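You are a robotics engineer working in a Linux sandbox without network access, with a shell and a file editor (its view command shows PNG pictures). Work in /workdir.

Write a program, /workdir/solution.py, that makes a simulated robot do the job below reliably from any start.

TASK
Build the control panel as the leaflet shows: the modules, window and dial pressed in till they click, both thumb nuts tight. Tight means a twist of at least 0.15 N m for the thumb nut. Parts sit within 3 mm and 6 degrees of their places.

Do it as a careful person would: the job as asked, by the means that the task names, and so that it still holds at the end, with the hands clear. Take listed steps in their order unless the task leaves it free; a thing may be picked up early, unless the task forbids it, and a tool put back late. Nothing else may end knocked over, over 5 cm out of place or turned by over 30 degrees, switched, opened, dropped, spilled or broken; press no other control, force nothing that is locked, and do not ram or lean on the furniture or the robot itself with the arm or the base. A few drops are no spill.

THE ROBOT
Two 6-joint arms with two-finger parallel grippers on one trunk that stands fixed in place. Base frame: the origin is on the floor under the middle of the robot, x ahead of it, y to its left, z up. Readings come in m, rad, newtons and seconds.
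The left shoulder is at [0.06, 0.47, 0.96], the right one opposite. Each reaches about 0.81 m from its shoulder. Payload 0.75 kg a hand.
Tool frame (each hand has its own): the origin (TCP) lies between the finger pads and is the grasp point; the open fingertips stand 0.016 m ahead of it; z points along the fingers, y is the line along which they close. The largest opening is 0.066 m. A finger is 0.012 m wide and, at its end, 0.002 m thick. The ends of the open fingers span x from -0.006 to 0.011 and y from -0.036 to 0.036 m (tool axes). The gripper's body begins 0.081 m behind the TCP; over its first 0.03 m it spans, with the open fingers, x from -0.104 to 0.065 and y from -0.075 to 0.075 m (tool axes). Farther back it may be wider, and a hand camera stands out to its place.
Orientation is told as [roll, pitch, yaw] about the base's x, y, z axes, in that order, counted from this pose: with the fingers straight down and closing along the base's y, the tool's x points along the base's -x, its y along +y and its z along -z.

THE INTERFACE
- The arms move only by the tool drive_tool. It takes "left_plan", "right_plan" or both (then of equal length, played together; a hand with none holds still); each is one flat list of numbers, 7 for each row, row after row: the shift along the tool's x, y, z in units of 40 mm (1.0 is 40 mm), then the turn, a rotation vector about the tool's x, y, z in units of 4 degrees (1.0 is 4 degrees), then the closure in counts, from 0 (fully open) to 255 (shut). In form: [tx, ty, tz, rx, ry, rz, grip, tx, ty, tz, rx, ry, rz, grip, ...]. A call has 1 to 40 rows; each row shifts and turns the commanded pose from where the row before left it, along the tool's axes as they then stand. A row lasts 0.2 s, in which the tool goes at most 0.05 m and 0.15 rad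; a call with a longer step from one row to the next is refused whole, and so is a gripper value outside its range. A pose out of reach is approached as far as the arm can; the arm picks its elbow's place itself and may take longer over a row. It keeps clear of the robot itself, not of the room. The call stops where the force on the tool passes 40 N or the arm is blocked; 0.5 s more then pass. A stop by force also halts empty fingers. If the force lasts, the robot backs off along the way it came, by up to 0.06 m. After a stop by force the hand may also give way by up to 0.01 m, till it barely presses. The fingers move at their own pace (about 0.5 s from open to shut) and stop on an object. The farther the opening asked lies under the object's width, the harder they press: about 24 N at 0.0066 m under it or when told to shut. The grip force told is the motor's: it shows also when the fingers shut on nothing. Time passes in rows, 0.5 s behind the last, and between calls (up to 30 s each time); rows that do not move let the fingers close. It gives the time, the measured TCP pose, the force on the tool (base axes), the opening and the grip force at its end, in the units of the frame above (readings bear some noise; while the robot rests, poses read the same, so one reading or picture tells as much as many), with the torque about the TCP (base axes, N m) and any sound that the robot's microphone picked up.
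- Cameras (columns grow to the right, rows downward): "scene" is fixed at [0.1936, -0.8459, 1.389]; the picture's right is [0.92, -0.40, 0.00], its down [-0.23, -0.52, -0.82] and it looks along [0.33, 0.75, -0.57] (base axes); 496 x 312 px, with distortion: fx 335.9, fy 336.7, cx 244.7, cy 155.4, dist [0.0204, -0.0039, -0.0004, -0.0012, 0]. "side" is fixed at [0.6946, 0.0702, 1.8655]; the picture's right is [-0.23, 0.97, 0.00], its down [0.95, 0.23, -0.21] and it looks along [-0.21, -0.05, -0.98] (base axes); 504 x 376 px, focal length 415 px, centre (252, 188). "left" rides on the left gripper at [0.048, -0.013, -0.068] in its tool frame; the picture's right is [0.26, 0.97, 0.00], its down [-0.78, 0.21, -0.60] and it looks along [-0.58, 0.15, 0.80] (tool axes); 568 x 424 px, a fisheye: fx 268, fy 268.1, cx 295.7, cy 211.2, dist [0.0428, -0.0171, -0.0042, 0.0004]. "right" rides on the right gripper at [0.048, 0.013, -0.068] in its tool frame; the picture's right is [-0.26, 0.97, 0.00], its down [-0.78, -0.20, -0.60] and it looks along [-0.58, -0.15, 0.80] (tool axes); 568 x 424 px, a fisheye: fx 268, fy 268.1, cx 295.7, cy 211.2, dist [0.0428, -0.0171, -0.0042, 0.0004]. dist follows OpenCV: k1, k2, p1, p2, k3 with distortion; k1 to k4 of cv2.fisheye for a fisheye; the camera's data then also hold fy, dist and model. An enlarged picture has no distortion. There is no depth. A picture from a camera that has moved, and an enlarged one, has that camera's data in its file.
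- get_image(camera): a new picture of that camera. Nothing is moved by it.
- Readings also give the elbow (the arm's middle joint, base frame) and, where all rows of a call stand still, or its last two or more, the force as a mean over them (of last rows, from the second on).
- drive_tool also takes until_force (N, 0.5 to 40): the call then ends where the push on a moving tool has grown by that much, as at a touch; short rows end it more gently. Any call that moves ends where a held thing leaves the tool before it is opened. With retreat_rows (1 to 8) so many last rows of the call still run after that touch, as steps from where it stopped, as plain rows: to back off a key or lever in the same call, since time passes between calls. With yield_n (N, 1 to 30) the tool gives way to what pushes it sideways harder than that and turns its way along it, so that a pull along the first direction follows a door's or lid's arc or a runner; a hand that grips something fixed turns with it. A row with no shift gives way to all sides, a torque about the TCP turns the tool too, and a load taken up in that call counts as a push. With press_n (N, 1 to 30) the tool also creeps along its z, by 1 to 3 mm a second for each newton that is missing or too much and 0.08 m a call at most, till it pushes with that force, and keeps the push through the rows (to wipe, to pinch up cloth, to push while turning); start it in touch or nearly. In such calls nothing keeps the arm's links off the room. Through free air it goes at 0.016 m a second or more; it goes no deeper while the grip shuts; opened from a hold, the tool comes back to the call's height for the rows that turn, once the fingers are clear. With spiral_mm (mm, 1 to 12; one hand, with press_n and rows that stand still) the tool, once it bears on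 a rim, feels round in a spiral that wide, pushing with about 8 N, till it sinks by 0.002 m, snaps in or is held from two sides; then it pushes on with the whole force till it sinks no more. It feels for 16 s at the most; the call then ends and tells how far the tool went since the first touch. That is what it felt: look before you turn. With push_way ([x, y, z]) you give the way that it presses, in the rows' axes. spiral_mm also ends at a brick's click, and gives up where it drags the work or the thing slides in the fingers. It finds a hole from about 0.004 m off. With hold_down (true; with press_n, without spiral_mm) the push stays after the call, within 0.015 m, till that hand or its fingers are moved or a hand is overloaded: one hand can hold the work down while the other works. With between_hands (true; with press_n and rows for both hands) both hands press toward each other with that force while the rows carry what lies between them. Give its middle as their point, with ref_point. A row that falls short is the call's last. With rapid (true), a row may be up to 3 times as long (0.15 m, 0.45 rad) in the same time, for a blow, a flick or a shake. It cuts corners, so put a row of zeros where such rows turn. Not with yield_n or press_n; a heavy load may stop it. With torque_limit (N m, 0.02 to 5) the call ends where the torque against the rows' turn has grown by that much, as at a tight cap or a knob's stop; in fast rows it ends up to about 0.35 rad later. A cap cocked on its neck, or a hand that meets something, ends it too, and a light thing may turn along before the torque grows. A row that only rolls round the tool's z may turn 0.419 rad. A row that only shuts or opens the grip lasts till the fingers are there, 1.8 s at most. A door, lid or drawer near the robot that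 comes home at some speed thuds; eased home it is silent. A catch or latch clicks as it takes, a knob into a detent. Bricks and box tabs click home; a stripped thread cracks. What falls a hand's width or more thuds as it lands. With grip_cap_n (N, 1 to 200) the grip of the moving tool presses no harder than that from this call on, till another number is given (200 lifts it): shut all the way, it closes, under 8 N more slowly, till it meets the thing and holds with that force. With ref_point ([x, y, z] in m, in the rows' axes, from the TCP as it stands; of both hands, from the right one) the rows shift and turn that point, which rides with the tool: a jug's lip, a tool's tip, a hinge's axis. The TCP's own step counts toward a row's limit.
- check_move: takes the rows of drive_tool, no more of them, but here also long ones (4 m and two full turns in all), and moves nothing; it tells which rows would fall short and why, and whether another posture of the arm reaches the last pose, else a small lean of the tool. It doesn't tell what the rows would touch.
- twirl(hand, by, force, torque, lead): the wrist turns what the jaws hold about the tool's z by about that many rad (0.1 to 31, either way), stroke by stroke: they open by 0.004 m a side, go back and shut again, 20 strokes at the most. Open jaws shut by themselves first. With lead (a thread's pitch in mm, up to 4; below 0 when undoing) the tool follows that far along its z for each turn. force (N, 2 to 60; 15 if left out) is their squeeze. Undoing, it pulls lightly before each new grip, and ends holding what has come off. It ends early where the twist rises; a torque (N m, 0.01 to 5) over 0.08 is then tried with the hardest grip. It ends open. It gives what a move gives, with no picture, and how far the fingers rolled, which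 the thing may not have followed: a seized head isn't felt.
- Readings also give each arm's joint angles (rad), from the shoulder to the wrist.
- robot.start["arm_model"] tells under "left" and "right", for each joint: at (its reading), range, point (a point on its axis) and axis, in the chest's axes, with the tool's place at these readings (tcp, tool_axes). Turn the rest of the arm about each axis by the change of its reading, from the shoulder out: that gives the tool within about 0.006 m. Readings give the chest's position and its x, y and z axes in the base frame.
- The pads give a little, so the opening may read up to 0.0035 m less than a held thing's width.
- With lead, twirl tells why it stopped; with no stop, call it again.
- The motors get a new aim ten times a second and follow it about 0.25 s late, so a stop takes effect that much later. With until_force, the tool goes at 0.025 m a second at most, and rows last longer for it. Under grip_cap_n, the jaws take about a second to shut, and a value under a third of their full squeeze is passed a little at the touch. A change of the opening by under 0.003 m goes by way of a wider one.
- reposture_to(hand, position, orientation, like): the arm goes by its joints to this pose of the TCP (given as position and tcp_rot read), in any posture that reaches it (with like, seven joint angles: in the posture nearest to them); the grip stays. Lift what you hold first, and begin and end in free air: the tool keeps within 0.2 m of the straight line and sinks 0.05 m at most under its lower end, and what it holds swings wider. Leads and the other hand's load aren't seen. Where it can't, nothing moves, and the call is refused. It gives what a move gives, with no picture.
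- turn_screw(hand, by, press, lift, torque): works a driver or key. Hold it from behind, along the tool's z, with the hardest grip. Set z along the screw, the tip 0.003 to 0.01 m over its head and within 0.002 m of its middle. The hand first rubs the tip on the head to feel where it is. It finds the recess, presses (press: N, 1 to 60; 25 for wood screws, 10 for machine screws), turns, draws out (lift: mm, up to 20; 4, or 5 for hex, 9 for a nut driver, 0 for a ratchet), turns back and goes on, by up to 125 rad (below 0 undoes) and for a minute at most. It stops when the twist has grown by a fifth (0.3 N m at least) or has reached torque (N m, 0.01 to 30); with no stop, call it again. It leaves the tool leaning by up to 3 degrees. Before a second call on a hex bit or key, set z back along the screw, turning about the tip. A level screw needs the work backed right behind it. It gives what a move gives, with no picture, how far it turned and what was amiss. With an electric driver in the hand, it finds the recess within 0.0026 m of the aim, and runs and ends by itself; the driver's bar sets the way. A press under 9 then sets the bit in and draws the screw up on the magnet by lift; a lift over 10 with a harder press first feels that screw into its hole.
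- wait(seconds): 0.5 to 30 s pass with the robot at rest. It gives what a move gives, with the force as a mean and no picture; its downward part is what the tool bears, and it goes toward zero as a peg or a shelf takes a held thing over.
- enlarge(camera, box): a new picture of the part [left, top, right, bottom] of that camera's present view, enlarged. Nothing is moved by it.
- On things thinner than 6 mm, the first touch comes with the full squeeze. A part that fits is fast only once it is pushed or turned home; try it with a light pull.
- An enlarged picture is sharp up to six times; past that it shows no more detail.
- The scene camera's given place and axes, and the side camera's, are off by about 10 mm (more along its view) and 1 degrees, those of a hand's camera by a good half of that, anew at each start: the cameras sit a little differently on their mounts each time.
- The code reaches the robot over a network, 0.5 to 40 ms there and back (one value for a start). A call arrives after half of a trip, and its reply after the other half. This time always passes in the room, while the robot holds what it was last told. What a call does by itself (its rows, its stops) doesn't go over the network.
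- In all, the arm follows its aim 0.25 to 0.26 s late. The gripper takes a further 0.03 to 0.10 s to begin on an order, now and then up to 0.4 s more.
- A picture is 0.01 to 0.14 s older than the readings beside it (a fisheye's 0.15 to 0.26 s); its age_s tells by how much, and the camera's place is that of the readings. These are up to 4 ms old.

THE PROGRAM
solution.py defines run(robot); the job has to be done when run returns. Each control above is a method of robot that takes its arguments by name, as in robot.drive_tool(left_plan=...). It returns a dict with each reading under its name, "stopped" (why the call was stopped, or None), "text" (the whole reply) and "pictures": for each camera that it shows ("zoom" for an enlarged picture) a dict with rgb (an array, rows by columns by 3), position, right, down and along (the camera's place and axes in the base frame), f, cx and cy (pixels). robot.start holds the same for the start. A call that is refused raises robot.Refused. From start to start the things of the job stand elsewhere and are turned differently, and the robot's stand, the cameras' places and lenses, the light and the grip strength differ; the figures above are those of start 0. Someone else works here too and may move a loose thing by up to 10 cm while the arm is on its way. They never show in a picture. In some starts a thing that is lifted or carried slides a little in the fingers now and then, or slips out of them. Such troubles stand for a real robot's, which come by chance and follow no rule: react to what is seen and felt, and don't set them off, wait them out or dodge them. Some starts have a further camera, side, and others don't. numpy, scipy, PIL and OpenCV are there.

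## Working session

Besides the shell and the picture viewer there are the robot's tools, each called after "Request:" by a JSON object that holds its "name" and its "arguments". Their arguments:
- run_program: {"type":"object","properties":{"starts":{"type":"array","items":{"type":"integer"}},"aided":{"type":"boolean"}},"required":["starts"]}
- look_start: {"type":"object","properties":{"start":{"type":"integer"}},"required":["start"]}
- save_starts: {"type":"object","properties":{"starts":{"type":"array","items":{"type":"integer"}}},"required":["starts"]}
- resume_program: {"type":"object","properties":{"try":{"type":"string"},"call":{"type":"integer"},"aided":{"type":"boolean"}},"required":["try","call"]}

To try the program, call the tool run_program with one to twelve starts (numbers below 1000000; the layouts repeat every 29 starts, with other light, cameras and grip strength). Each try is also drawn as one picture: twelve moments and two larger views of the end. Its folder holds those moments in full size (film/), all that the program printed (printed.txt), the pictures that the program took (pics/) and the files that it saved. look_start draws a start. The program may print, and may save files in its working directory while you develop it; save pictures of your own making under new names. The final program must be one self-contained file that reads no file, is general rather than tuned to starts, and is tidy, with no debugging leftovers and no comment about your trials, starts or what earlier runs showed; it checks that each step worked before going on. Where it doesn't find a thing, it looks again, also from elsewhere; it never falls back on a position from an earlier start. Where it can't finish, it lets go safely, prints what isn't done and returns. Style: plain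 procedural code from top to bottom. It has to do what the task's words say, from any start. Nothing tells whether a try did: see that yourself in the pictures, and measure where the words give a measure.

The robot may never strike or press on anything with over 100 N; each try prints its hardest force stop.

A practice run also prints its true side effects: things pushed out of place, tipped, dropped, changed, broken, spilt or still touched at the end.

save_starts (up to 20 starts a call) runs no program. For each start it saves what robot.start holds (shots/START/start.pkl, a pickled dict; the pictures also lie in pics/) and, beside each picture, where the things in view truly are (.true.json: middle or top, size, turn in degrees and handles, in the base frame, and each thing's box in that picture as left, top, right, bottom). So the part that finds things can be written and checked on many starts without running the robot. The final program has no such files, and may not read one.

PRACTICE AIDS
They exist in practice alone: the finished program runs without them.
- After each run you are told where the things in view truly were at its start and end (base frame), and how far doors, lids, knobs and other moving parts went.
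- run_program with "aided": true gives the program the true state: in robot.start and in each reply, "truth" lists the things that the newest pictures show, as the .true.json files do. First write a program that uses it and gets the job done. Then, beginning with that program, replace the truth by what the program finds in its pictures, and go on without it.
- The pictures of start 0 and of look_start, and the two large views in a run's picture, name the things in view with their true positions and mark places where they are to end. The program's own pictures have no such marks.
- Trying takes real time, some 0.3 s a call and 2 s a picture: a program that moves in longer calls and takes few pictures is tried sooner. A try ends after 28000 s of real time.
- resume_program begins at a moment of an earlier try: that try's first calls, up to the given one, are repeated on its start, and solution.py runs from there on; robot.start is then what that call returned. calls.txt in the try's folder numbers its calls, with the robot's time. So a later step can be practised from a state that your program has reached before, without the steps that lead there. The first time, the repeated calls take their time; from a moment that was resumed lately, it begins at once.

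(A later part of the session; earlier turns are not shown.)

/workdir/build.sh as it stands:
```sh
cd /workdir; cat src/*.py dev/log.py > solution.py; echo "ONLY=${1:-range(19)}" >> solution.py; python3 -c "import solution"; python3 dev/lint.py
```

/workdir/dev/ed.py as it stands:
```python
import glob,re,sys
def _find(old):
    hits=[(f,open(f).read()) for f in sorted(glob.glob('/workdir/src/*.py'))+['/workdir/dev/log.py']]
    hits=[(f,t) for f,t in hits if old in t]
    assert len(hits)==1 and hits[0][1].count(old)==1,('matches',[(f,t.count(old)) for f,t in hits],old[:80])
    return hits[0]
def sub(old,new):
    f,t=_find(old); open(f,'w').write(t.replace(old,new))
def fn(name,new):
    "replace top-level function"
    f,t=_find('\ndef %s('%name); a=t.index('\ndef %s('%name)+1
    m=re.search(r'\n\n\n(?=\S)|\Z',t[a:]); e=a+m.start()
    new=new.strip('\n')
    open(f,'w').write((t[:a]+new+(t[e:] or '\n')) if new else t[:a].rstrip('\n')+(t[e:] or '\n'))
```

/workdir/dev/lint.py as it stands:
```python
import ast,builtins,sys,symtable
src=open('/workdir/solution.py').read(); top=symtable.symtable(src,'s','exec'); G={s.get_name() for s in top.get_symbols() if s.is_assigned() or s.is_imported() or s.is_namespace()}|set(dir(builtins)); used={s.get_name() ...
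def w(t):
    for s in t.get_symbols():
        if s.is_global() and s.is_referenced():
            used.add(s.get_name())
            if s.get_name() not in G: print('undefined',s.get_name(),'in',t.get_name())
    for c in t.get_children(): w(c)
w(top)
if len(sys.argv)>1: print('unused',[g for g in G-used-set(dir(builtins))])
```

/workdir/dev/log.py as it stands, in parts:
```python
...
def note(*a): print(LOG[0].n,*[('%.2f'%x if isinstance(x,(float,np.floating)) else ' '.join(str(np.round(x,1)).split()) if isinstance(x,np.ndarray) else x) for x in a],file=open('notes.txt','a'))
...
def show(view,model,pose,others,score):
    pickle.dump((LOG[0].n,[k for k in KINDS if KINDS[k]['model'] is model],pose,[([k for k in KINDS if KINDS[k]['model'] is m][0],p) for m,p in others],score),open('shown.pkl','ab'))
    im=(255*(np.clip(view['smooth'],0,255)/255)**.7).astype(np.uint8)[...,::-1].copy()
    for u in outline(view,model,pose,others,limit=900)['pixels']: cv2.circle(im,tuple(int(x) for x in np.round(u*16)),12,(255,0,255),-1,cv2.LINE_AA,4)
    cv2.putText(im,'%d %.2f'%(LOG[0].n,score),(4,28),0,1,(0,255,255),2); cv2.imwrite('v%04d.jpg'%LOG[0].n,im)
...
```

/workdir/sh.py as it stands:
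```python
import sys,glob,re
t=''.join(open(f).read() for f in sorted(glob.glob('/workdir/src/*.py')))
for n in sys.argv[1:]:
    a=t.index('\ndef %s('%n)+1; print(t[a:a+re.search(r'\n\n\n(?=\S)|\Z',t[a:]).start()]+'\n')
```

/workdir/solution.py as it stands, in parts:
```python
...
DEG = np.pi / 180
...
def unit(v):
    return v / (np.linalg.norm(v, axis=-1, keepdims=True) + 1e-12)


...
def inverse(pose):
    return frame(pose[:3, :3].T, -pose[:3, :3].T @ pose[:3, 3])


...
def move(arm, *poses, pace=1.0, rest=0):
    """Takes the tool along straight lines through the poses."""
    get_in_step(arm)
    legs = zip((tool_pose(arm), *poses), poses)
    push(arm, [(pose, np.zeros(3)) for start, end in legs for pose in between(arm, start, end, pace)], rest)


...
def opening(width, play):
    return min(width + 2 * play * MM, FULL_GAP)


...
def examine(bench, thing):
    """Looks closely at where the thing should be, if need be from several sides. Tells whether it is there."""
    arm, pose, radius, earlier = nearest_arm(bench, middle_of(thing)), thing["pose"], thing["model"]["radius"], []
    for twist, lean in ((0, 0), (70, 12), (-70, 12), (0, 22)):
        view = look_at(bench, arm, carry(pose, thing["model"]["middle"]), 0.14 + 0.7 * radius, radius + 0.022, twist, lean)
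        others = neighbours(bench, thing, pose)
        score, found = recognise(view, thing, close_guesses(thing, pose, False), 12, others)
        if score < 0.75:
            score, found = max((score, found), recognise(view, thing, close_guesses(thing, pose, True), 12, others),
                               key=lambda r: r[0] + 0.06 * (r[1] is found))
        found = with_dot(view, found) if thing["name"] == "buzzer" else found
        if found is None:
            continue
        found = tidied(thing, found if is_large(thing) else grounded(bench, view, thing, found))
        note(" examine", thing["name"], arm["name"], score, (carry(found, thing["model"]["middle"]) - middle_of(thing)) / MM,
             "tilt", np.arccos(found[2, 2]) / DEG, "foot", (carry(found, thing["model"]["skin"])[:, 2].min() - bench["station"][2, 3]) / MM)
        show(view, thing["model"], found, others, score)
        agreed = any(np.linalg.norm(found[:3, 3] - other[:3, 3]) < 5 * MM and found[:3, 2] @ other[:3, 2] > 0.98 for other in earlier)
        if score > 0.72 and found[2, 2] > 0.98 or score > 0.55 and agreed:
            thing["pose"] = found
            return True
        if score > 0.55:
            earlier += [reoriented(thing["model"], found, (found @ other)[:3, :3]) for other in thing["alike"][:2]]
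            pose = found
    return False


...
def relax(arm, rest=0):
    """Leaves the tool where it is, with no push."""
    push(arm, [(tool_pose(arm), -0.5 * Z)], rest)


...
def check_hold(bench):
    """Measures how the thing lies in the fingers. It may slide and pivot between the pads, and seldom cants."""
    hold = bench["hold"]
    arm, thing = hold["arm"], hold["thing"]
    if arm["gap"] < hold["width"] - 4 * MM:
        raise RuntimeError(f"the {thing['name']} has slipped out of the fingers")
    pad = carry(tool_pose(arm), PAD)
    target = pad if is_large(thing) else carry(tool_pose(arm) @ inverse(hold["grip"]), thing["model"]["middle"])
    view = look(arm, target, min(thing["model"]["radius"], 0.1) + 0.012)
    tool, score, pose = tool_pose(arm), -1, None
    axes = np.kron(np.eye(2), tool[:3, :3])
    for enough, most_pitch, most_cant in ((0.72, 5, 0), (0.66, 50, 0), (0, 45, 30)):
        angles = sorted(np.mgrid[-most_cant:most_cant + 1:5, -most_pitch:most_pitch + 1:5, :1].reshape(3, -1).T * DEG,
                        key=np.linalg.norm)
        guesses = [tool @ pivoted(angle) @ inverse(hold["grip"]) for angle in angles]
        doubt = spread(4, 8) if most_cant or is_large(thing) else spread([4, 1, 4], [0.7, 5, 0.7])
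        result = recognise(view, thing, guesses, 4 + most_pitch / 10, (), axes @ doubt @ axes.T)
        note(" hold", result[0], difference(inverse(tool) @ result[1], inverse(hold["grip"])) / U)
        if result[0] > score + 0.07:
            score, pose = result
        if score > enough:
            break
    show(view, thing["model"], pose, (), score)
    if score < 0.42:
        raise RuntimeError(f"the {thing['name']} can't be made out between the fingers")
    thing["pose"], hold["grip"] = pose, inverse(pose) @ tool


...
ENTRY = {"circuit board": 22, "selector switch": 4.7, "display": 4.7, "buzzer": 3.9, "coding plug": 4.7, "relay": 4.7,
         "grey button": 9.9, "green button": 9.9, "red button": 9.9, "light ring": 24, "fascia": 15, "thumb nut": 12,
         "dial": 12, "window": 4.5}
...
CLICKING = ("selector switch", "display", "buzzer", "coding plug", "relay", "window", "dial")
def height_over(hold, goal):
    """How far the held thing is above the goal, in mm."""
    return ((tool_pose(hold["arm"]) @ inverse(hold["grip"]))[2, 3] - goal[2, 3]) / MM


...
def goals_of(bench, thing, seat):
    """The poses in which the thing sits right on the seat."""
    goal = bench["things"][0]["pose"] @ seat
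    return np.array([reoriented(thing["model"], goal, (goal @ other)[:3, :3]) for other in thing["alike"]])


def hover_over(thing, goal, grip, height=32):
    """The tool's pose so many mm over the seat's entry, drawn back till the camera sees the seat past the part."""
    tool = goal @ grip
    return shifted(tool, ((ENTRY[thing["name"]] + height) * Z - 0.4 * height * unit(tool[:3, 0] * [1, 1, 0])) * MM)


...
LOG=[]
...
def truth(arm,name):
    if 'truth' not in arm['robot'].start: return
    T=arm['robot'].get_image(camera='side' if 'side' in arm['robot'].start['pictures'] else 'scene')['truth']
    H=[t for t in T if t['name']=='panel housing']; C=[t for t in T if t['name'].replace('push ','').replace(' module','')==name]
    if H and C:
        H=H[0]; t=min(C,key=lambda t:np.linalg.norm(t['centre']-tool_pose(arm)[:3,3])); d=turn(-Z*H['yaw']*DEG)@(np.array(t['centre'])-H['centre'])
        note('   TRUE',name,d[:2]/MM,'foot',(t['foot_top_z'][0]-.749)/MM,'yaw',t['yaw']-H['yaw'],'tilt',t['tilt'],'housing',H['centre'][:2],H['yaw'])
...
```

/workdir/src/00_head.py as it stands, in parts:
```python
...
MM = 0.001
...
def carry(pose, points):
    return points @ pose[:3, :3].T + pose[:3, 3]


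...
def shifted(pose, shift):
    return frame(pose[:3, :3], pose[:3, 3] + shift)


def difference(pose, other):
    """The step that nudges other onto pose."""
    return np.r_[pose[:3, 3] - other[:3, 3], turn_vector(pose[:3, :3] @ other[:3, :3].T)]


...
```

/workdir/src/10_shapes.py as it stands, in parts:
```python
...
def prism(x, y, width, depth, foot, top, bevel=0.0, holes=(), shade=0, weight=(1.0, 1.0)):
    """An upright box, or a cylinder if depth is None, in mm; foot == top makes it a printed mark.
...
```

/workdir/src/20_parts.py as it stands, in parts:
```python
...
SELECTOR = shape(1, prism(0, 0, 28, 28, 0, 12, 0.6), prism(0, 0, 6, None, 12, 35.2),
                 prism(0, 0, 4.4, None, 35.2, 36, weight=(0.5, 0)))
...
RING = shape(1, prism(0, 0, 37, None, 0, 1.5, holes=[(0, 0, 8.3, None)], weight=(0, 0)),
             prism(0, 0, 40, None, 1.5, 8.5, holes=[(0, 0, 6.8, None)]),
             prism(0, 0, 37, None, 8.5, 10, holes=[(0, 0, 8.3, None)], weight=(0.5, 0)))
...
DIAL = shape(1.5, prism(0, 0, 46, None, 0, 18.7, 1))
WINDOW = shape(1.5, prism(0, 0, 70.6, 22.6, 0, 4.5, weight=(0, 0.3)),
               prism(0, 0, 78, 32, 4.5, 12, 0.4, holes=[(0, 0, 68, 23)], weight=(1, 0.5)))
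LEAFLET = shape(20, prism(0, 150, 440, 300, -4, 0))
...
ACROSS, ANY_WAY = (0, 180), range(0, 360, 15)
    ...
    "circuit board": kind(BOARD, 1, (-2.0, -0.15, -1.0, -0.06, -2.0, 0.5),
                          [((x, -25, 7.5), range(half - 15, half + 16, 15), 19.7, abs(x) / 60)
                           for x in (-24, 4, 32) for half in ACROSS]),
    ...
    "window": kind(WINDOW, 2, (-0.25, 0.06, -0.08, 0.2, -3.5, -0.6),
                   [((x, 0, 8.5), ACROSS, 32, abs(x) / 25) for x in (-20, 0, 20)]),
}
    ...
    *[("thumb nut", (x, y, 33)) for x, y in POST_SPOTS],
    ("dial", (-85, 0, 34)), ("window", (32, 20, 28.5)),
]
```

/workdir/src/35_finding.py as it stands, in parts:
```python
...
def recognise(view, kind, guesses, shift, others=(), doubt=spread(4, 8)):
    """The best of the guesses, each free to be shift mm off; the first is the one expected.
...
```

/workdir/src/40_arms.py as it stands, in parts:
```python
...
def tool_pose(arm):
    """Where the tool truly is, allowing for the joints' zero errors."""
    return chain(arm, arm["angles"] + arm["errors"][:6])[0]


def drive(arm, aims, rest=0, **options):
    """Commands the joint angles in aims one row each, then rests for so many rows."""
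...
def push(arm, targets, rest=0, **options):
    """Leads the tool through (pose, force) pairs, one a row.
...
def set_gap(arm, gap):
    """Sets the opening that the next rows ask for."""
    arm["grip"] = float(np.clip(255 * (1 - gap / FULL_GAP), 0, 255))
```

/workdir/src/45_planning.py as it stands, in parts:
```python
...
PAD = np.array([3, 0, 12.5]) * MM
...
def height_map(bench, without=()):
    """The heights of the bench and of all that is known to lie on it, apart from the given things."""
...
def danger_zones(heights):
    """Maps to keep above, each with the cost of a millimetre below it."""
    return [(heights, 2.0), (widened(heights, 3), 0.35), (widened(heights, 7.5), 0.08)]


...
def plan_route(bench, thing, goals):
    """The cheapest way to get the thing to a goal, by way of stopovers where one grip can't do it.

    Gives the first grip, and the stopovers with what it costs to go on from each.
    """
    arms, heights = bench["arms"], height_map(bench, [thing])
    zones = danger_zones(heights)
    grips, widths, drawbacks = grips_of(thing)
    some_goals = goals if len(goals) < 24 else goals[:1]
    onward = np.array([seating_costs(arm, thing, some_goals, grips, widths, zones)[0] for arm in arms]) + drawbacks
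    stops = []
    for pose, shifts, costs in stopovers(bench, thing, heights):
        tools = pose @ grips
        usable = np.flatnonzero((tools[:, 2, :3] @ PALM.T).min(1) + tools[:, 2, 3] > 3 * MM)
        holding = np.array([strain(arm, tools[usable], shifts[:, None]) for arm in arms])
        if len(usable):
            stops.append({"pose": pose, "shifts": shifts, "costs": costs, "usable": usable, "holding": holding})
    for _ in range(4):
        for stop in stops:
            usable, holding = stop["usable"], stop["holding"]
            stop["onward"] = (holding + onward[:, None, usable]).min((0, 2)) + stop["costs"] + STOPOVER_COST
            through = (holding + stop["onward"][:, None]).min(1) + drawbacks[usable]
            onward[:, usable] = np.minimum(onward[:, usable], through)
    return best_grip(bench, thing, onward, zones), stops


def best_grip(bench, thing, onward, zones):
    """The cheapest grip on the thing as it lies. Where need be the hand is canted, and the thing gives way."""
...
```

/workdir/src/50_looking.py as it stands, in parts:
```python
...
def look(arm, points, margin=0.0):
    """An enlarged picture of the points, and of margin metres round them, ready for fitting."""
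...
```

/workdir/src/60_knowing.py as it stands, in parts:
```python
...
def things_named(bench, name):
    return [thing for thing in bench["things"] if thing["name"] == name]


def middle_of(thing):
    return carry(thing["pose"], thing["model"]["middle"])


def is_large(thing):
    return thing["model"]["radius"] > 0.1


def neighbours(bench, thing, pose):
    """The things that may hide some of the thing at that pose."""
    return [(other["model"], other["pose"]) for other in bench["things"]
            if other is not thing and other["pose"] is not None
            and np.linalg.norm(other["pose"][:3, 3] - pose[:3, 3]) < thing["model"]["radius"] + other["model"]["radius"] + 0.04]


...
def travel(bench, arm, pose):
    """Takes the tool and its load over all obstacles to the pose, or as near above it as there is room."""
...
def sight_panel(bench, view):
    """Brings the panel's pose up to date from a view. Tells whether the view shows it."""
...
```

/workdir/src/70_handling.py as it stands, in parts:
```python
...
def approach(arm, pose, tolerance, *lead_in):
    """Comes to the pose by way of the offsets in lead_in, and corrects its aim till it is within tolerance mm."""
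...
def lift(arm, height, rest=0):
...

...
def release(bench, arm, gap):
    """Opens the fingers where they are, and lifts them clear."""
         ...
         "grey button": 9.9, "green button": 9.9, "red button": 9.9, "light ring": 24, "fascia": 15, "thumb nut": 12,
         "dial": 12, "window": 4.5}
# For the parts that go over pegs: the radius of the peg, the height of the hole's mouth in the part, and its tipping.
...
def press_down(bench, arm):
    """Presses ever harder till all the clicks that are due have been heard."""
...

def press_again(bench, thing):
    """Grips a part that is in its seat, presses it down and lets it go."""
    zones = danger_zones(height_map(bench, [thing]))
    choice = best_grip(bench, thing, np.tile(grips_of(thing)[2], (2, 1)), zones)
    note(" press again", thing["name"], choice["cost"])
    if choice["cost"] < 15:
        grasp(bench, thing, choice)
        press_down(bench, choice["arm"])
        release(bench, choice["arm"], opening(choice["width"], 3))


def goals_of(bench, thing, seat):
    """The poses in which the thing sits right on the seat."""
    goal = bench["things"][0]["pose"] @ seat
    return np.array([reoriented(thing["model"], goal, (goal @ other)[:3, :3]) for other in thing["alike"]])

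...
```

View /workdir/tmp/a.png

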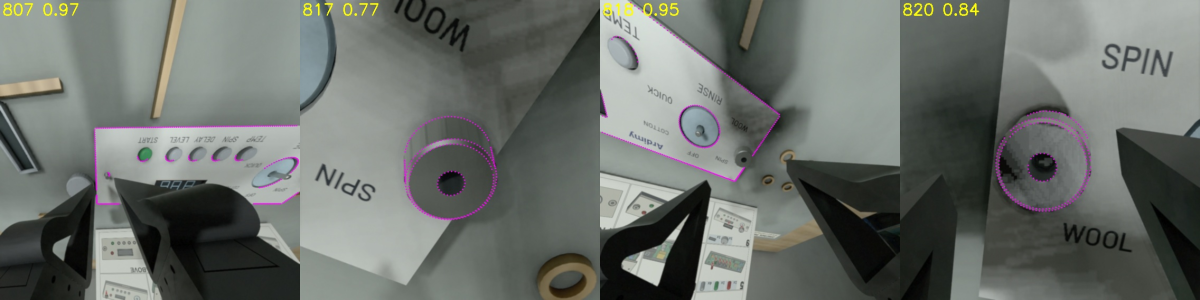

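```bash
cd /workdir/dev; python3 - <<'E'
from ed import *
sub("""[((x, -25, 7.5), range(half - 15, half + 16, 15), 19.7, abs(x) / 60)""","""[((x, -25, 7.5), range(half - 45, half + 46, 15), 19.7, abs(x) / 60)""")
sub("""    return best_grip(bench, thing, onward, zones), stops""","""    return best_grip(bench, thing, onward, danger_zones(height_map(bench)) if is_large(thing) else zones), stops""")
sub("""prism(0, 0, 70.6, 22.6, 0, 4.5, weight=(0, 0.3)),
               prism(0, 0, 78, 32, 4.5, 12, 0.4,""","""prism(0, 0, 70.6, 22.6, 0, 3, weight=(0, 0.3)),
               prism(0, 0, 78, 32, 3, 10.5, 0.4,""")
sub("((x, 0, 8.5), ACROSS, 32","((x, 0, 7.5), ACROSS, 32")
sub('("window", (32, 20, 28.5))','("window", (32, 20, 30))')
sub('"window": 4.5}','"window": 3}')
fn('press_again','''def press_again(bench, thing):
    """Presses a part that is in its seat with the fingertips; they go to both sides of the selector's shaft."""
    top = thing["model"]["solids"][0]["top"] if thing["model"] is SELECTOR else thing["model"]["size"][2]
    top += RING["size"][2] * (thing["model"] is SELECTOR and things_named(bench, "light ring")[0]["handled"])
    target = dict(thing, pinches=[((0, 0, top / MM + 6), ANY_WAY, 0, 0)], failed=[])
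    choice = best_grip(bench, target, np.zeros((2, 1)), danger_zones(height_map(bench)))
    note(" press again", thing["name"], choice["cost"])
    if choice["cost"] < 15:
        arm = choice["arm"]
        reach_for(bench, thing, dict(choice, gap=choice["gap"] * (thing["model"]["radius"] > 0.02)))
        tool = tool_pose(arm)
        push(arm, [(shifted(tool, -depth * MM * Z), np.zeros(3)) for depth in (2, 4, 6)])
        press_down(bench, arm)
        lift(arm, 0.035)
''')
fn('grasp','''def reach_for(bench, thing, choice):
    """Brings the open fingers to the thing, after a last look at it from just above."""
    arm = choice["arm"]
    set_gap(arm, max(choice["gap"], 0.025))
    travel(bench, arm, shifted(thing["pose"] @ choice["reach"], 0.035 * Z))
    if thing["seat"] is not None:
        seen = sight_panel(bench, look(arm, carry(thing["pose"] @ choice["reach"], PAD), 0.12))
    else:
        target = carry(thing["pose"] @ choice["reach"], PAD) if is_large(thing) else middle_of(thing)
        view, others = look(arm, target, min(thing["model"]["radius"], 0.1) + 0.02), neighbours(bench, thing, thing["pose"])
        score, pose = recognise(view, thing, [shifted(thing["pose"], z * MM * Z) for z in (0, -3, 3)], 9, others)
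        note(" hover", score, difference(pose, thing["pose"]) / U)
        show(view, thing["model"], pose, others, score)
        seen = score > (0.68 if is_large(thing) else 0.5)
        thing["pose"] = pose if seen else thing["pose"]
    if not seen:
        raise RuntimeError(f"the {thing['name']} isn't where it was")
    set_gap(arm, choice["gap"])
    approach(arm, thing["pose"] @ choice["reach"], 1.8, 25 * Z)


def grasp(bench, thing, choice):
    arm = choice["arm"]
    reach_for(bench, thing, choice)
    set_gap(arm, 0)
    drive(arm, [], 3)
    note(" gap", arm["gap"] / MM, choice["width"] / MM)
    if not choice["width"] - 4 * MM < arm["gap"] < choice["width"] + 6 * MM:
        release(bench, arm, choice["gap"])
        raise RuntimeError(f"the fingers missed the {thing['name']}")
''')
E
cd ..; python3 sh.py prism shape | head -50; cat runs/02[3-8]*/notes.txt | awk '/STEP/{big=($3==0||$3==14); k=$4} big&&/ hover| hold|examine/{s=($2=="examine"?($3=="fascia"?$5:$6):$3); h[k" "$2" "int(s*10)]++} END{for(i in h)print i,h[i]}' | sort | tr '\n' ';'
```

```text
def prism(x, y, width, depth, foot, top, bevel=0.0, holes=(), shade=0, weight=(1.0, 1.0)):
    """An upright box, or a cylinder if depth is None, in mm; foot == top makes it a printed mark.

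    holes are (x, y, width, depth) and go right through. shade is 1 if the top face is brighter
    than what borders on it, -1 if darker. weight tells how well the top and the other edges show.
    """
    def section(x, y, width, depth):
        return np.array([x, y, width / 2, (width if depth is None else depth) / 2]) * MM, depth is None

    return {"section": section(x, y, width, depth), "foot": foot * MM, "top": top * MM, "bevel": bevel * MM,
            "holes": [section(*hole) for hole in holes], "shade": shade, "weight": weight}

def shape(pitch, *prisms):
    """Samples the edges of the prisms every pitch mm.

    A row of edges holds: point, tangent, the normals of the two faces, bevel, shade, weight.
    A cylinder's flanks are its axis with the radius as bevel and no faces.
    """
    pitch *= MM
    rows = []

    def add(points, tangent, first, second, bevel, shade, weight):
        columns = [np.broadcast_to(v, points.shape) for v in (points, tangent, first, second, [bevel, shade, weight])]
        if weight:
            rows.append(np.hstack(columns))

    for body in prisms:
        foot, top, (top_weight, side_weight) = body["foot"], body["top"], body["weight"]
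        for section, sign in [(body["section"], 1)] + [(hole, -1) for hole in body["holes"]]:
            bevel = body["bevel"]
            points, normals = rim(section, pitch)
            normals = sign * normals
            points = points - bevel * normals
            add(points + (top - bevel) * Z, np.cross(Z, normals), normals, Z, bevel, body["shade"], top_weight)
            if top == foot:
                continue
            add(points + (foot + bevel) * Z, np.cross(Z, normals), normals, -Z, bevel, 0, side_weight)
            count = int((top - foot - 2 * bevel) / pitch + 0.3)
            if sign < 0 or count < 2:
                continue
            (x, y, a, b), is_round = section
            line = [x, y, foot + bevel] + ((np.arange(count) + 0.5) / count * (top - foot - 2 * bevel))[:, None] * Z
            for i in (-1, 1):
                if is_round:
                    add(line, i * Z, 0, 0, a, 0, side_weight)
                else:
                    for j in (-1, 1):
                        add(line + [i * (a - bevel), j * (b - bevel), 0], Z, i * X, j * Y, bevel, 0, side_weight)
    solids = [body for body in prisms if body["top"] > body["foot"]]
    skin = np.vstack([rim(body["section"], 3 * pitch)[0] + height * Z
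circuit examine 0 4;circuit examine 8 5;circuit examine 9 65;circuit hold 7 13;circuit hold 8 35;circuit hold 9 10;circuit hover 8 16;circuit hover 9 14;fascia examine 10 1;fascia examine 2 2;fascia examine 3 1;fascia examine 4 1;fascia examine 5 1;fascia examine 6 3;fascia examine 9 26;fascia hold 5 4;fascia hold 6 1;fascia hold 7 2;fascia hold 8 3;fascia hold 9 28;fascia hover 3 1;fascia hover 5 2;fascia hover 9 17;
```

```bash
cd /workdir/dev; python3 - <<'E'
from ed import *
sub("""        if score > 0.72 and found[2, 2] > 0.98 or score > 0.55 and agreed:""","""        if score > 0.72 and found[2, 2] > 0.98 or score > (0.72 if is_large(thing) else 0.55) and agreed:""")
sub("""    if score < 0.42:
        raise RuntimeError(f"the {thing['name']} can't be made out between""","""    if score < (0.6 if is_large(thing) else 0.42):
        raise RuntimeError(f"the {thing['name']} can't be made out between""")
E
cat > e17.py <<'E'


def drop_here(bench,arm,gap):
    hold, bench["hold"] = bench["hold"], None
    hold["thing"]["pose"] = tool_pose(arm) @ inverse(hold["grip"]); set_gap(arm, gap); drive(arm, [], 3); note('OPENED'); lift(arm, 0.035)
real_put=put_in_seat
def put_in_seat(bench,seat,which):
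    hold = bench["hold"]; arm, thing = hold["arm"], hold["thing"]; rng=np.random.default_rng(LOG[0].n); name=thing['name']
    if is_large(thing) or thing.get('tested'): return real_put(bench,seat,which)
    thing['tested']=True; bench['sounds'][:]=['due']*(name in CLICKING); E=ENTRY[name]
    for k,r in enumerate((3.5,3,2.5,2,1.5,1,.5,0,0,.5,1,1,0,1.5,1.5,2)):
        if k%6==0:
            over = hover_over(thing, goals_of(bench, thing, seat)[which], hold["grip"])
            if k: lift(arm,.01); move(arm, over, rest=2)
            else: travel(bench, arm, over)
            check_hold(bench)
            if not sight_panel(bench, look(arm, goals_of(bench, thing, seat)[0][:3, 3], 0.11)): raise RuntimeError('panel')
            goal = goals_of(bench, thing, seat)[which]
            if goal[2, 2] < 0:
                which, upright = which - 1, goals_of(bench, thing, seat)[which - 1]
                goal, hold["grip"] = upright, inverse(upright) @ goal @ hold["grip"]
        a=rng.uniform(0,7); tool=shifted(goal@hold['grip'],np.array([r*np.cos(a),r*np.sin(a),E])*MM)
        approach(arm,shifted(tool,3*MM*Z),1.1,*([6*Z] if k%6==0 else [2*Z]))
        out=[]; inward=unit((arm['shoulder']-goal[:3,3])*[1,1,0])
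        for rows in ([(1,0),(-1,0)],[(-3,1),(-4.5,2),(-4.5,2)]):
            push(arm,[(shifted(tool,h*MM*Z),-f*Z) for h,f in rows])
            d=difference(tool_pose(arm),shifted(goal@hold['grip'],E*MM*Z))/U; out.append(np.array([d[:3]@inward,d[:3]@np.cross(Z,inward),d[2]]))
        note('PECK',name,'r',r,'lean',int(np.arccos(-tool[2,2])/DEG),*out,d[3:])
        if out[1][2]<-2.4 or 'snap' in bench['sounds']:
            if name not in CLICKING or name=='dial':
                t=tool_pose(arm); push(arm,[(shifted(t,-h*MM*Z),-Z) for h in (1.5,3,4)]); note('DEEPER',height_over(hold,goal)-E)
                if height_over(hold,goal)-E>-5: relax(arm); lift(arm,.008); continue
            if name=='dial': push(arm,[(tool_pose(arm),0*Z)])
            break
        truth(arm,name)
        if 'snap' in bench['sounds']: break
        t=tool_pose(arm); move(arm,shifted(t,3*MM*Z),shifted(t,6*MM*Z))
    truth(arm,name); drop_here(bench,arm,opening(hold['width'],3)); truth(arm,name)
def screw_down(bench,nut): pass
real_fit=fit_part
def fit_part(bench,number):
    real_fit(bench,number)
    if number==17:
        dial=things_named(bench,'dial')[0]
        with suppress(RuntimeError):
            choice = best_grip(bench, dial, np.zeros((2,1)), danger_zones(height_map(bench, [dial]))); arm=choice['arm']; grasp(bench,dial,choice)
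            t=tool_pose(arm); note('PULL',bench['sounds']); truth(arm,'fascia')
            for h in (3,6,9):
                move(arm,shifted(t,h*MM*Z),rest=2); note('PULLED',difference(tool_pose(arm),t)[:3]/MM); truth(arm,'fascia')
            move(arm,shifted(t,3*MM*Z),t,rest=1); note('BACK'); bench['sounds'][:]=['due']; press_down(bench,arm); release(bench,arm,choice['gap'])
ONLY=[0,1,2,3,4,5,7,13,14,15,17,18]
E
cd ..; sh build.sh; cat dev/e17.py >> solution.py
```

```text
(no output)
```

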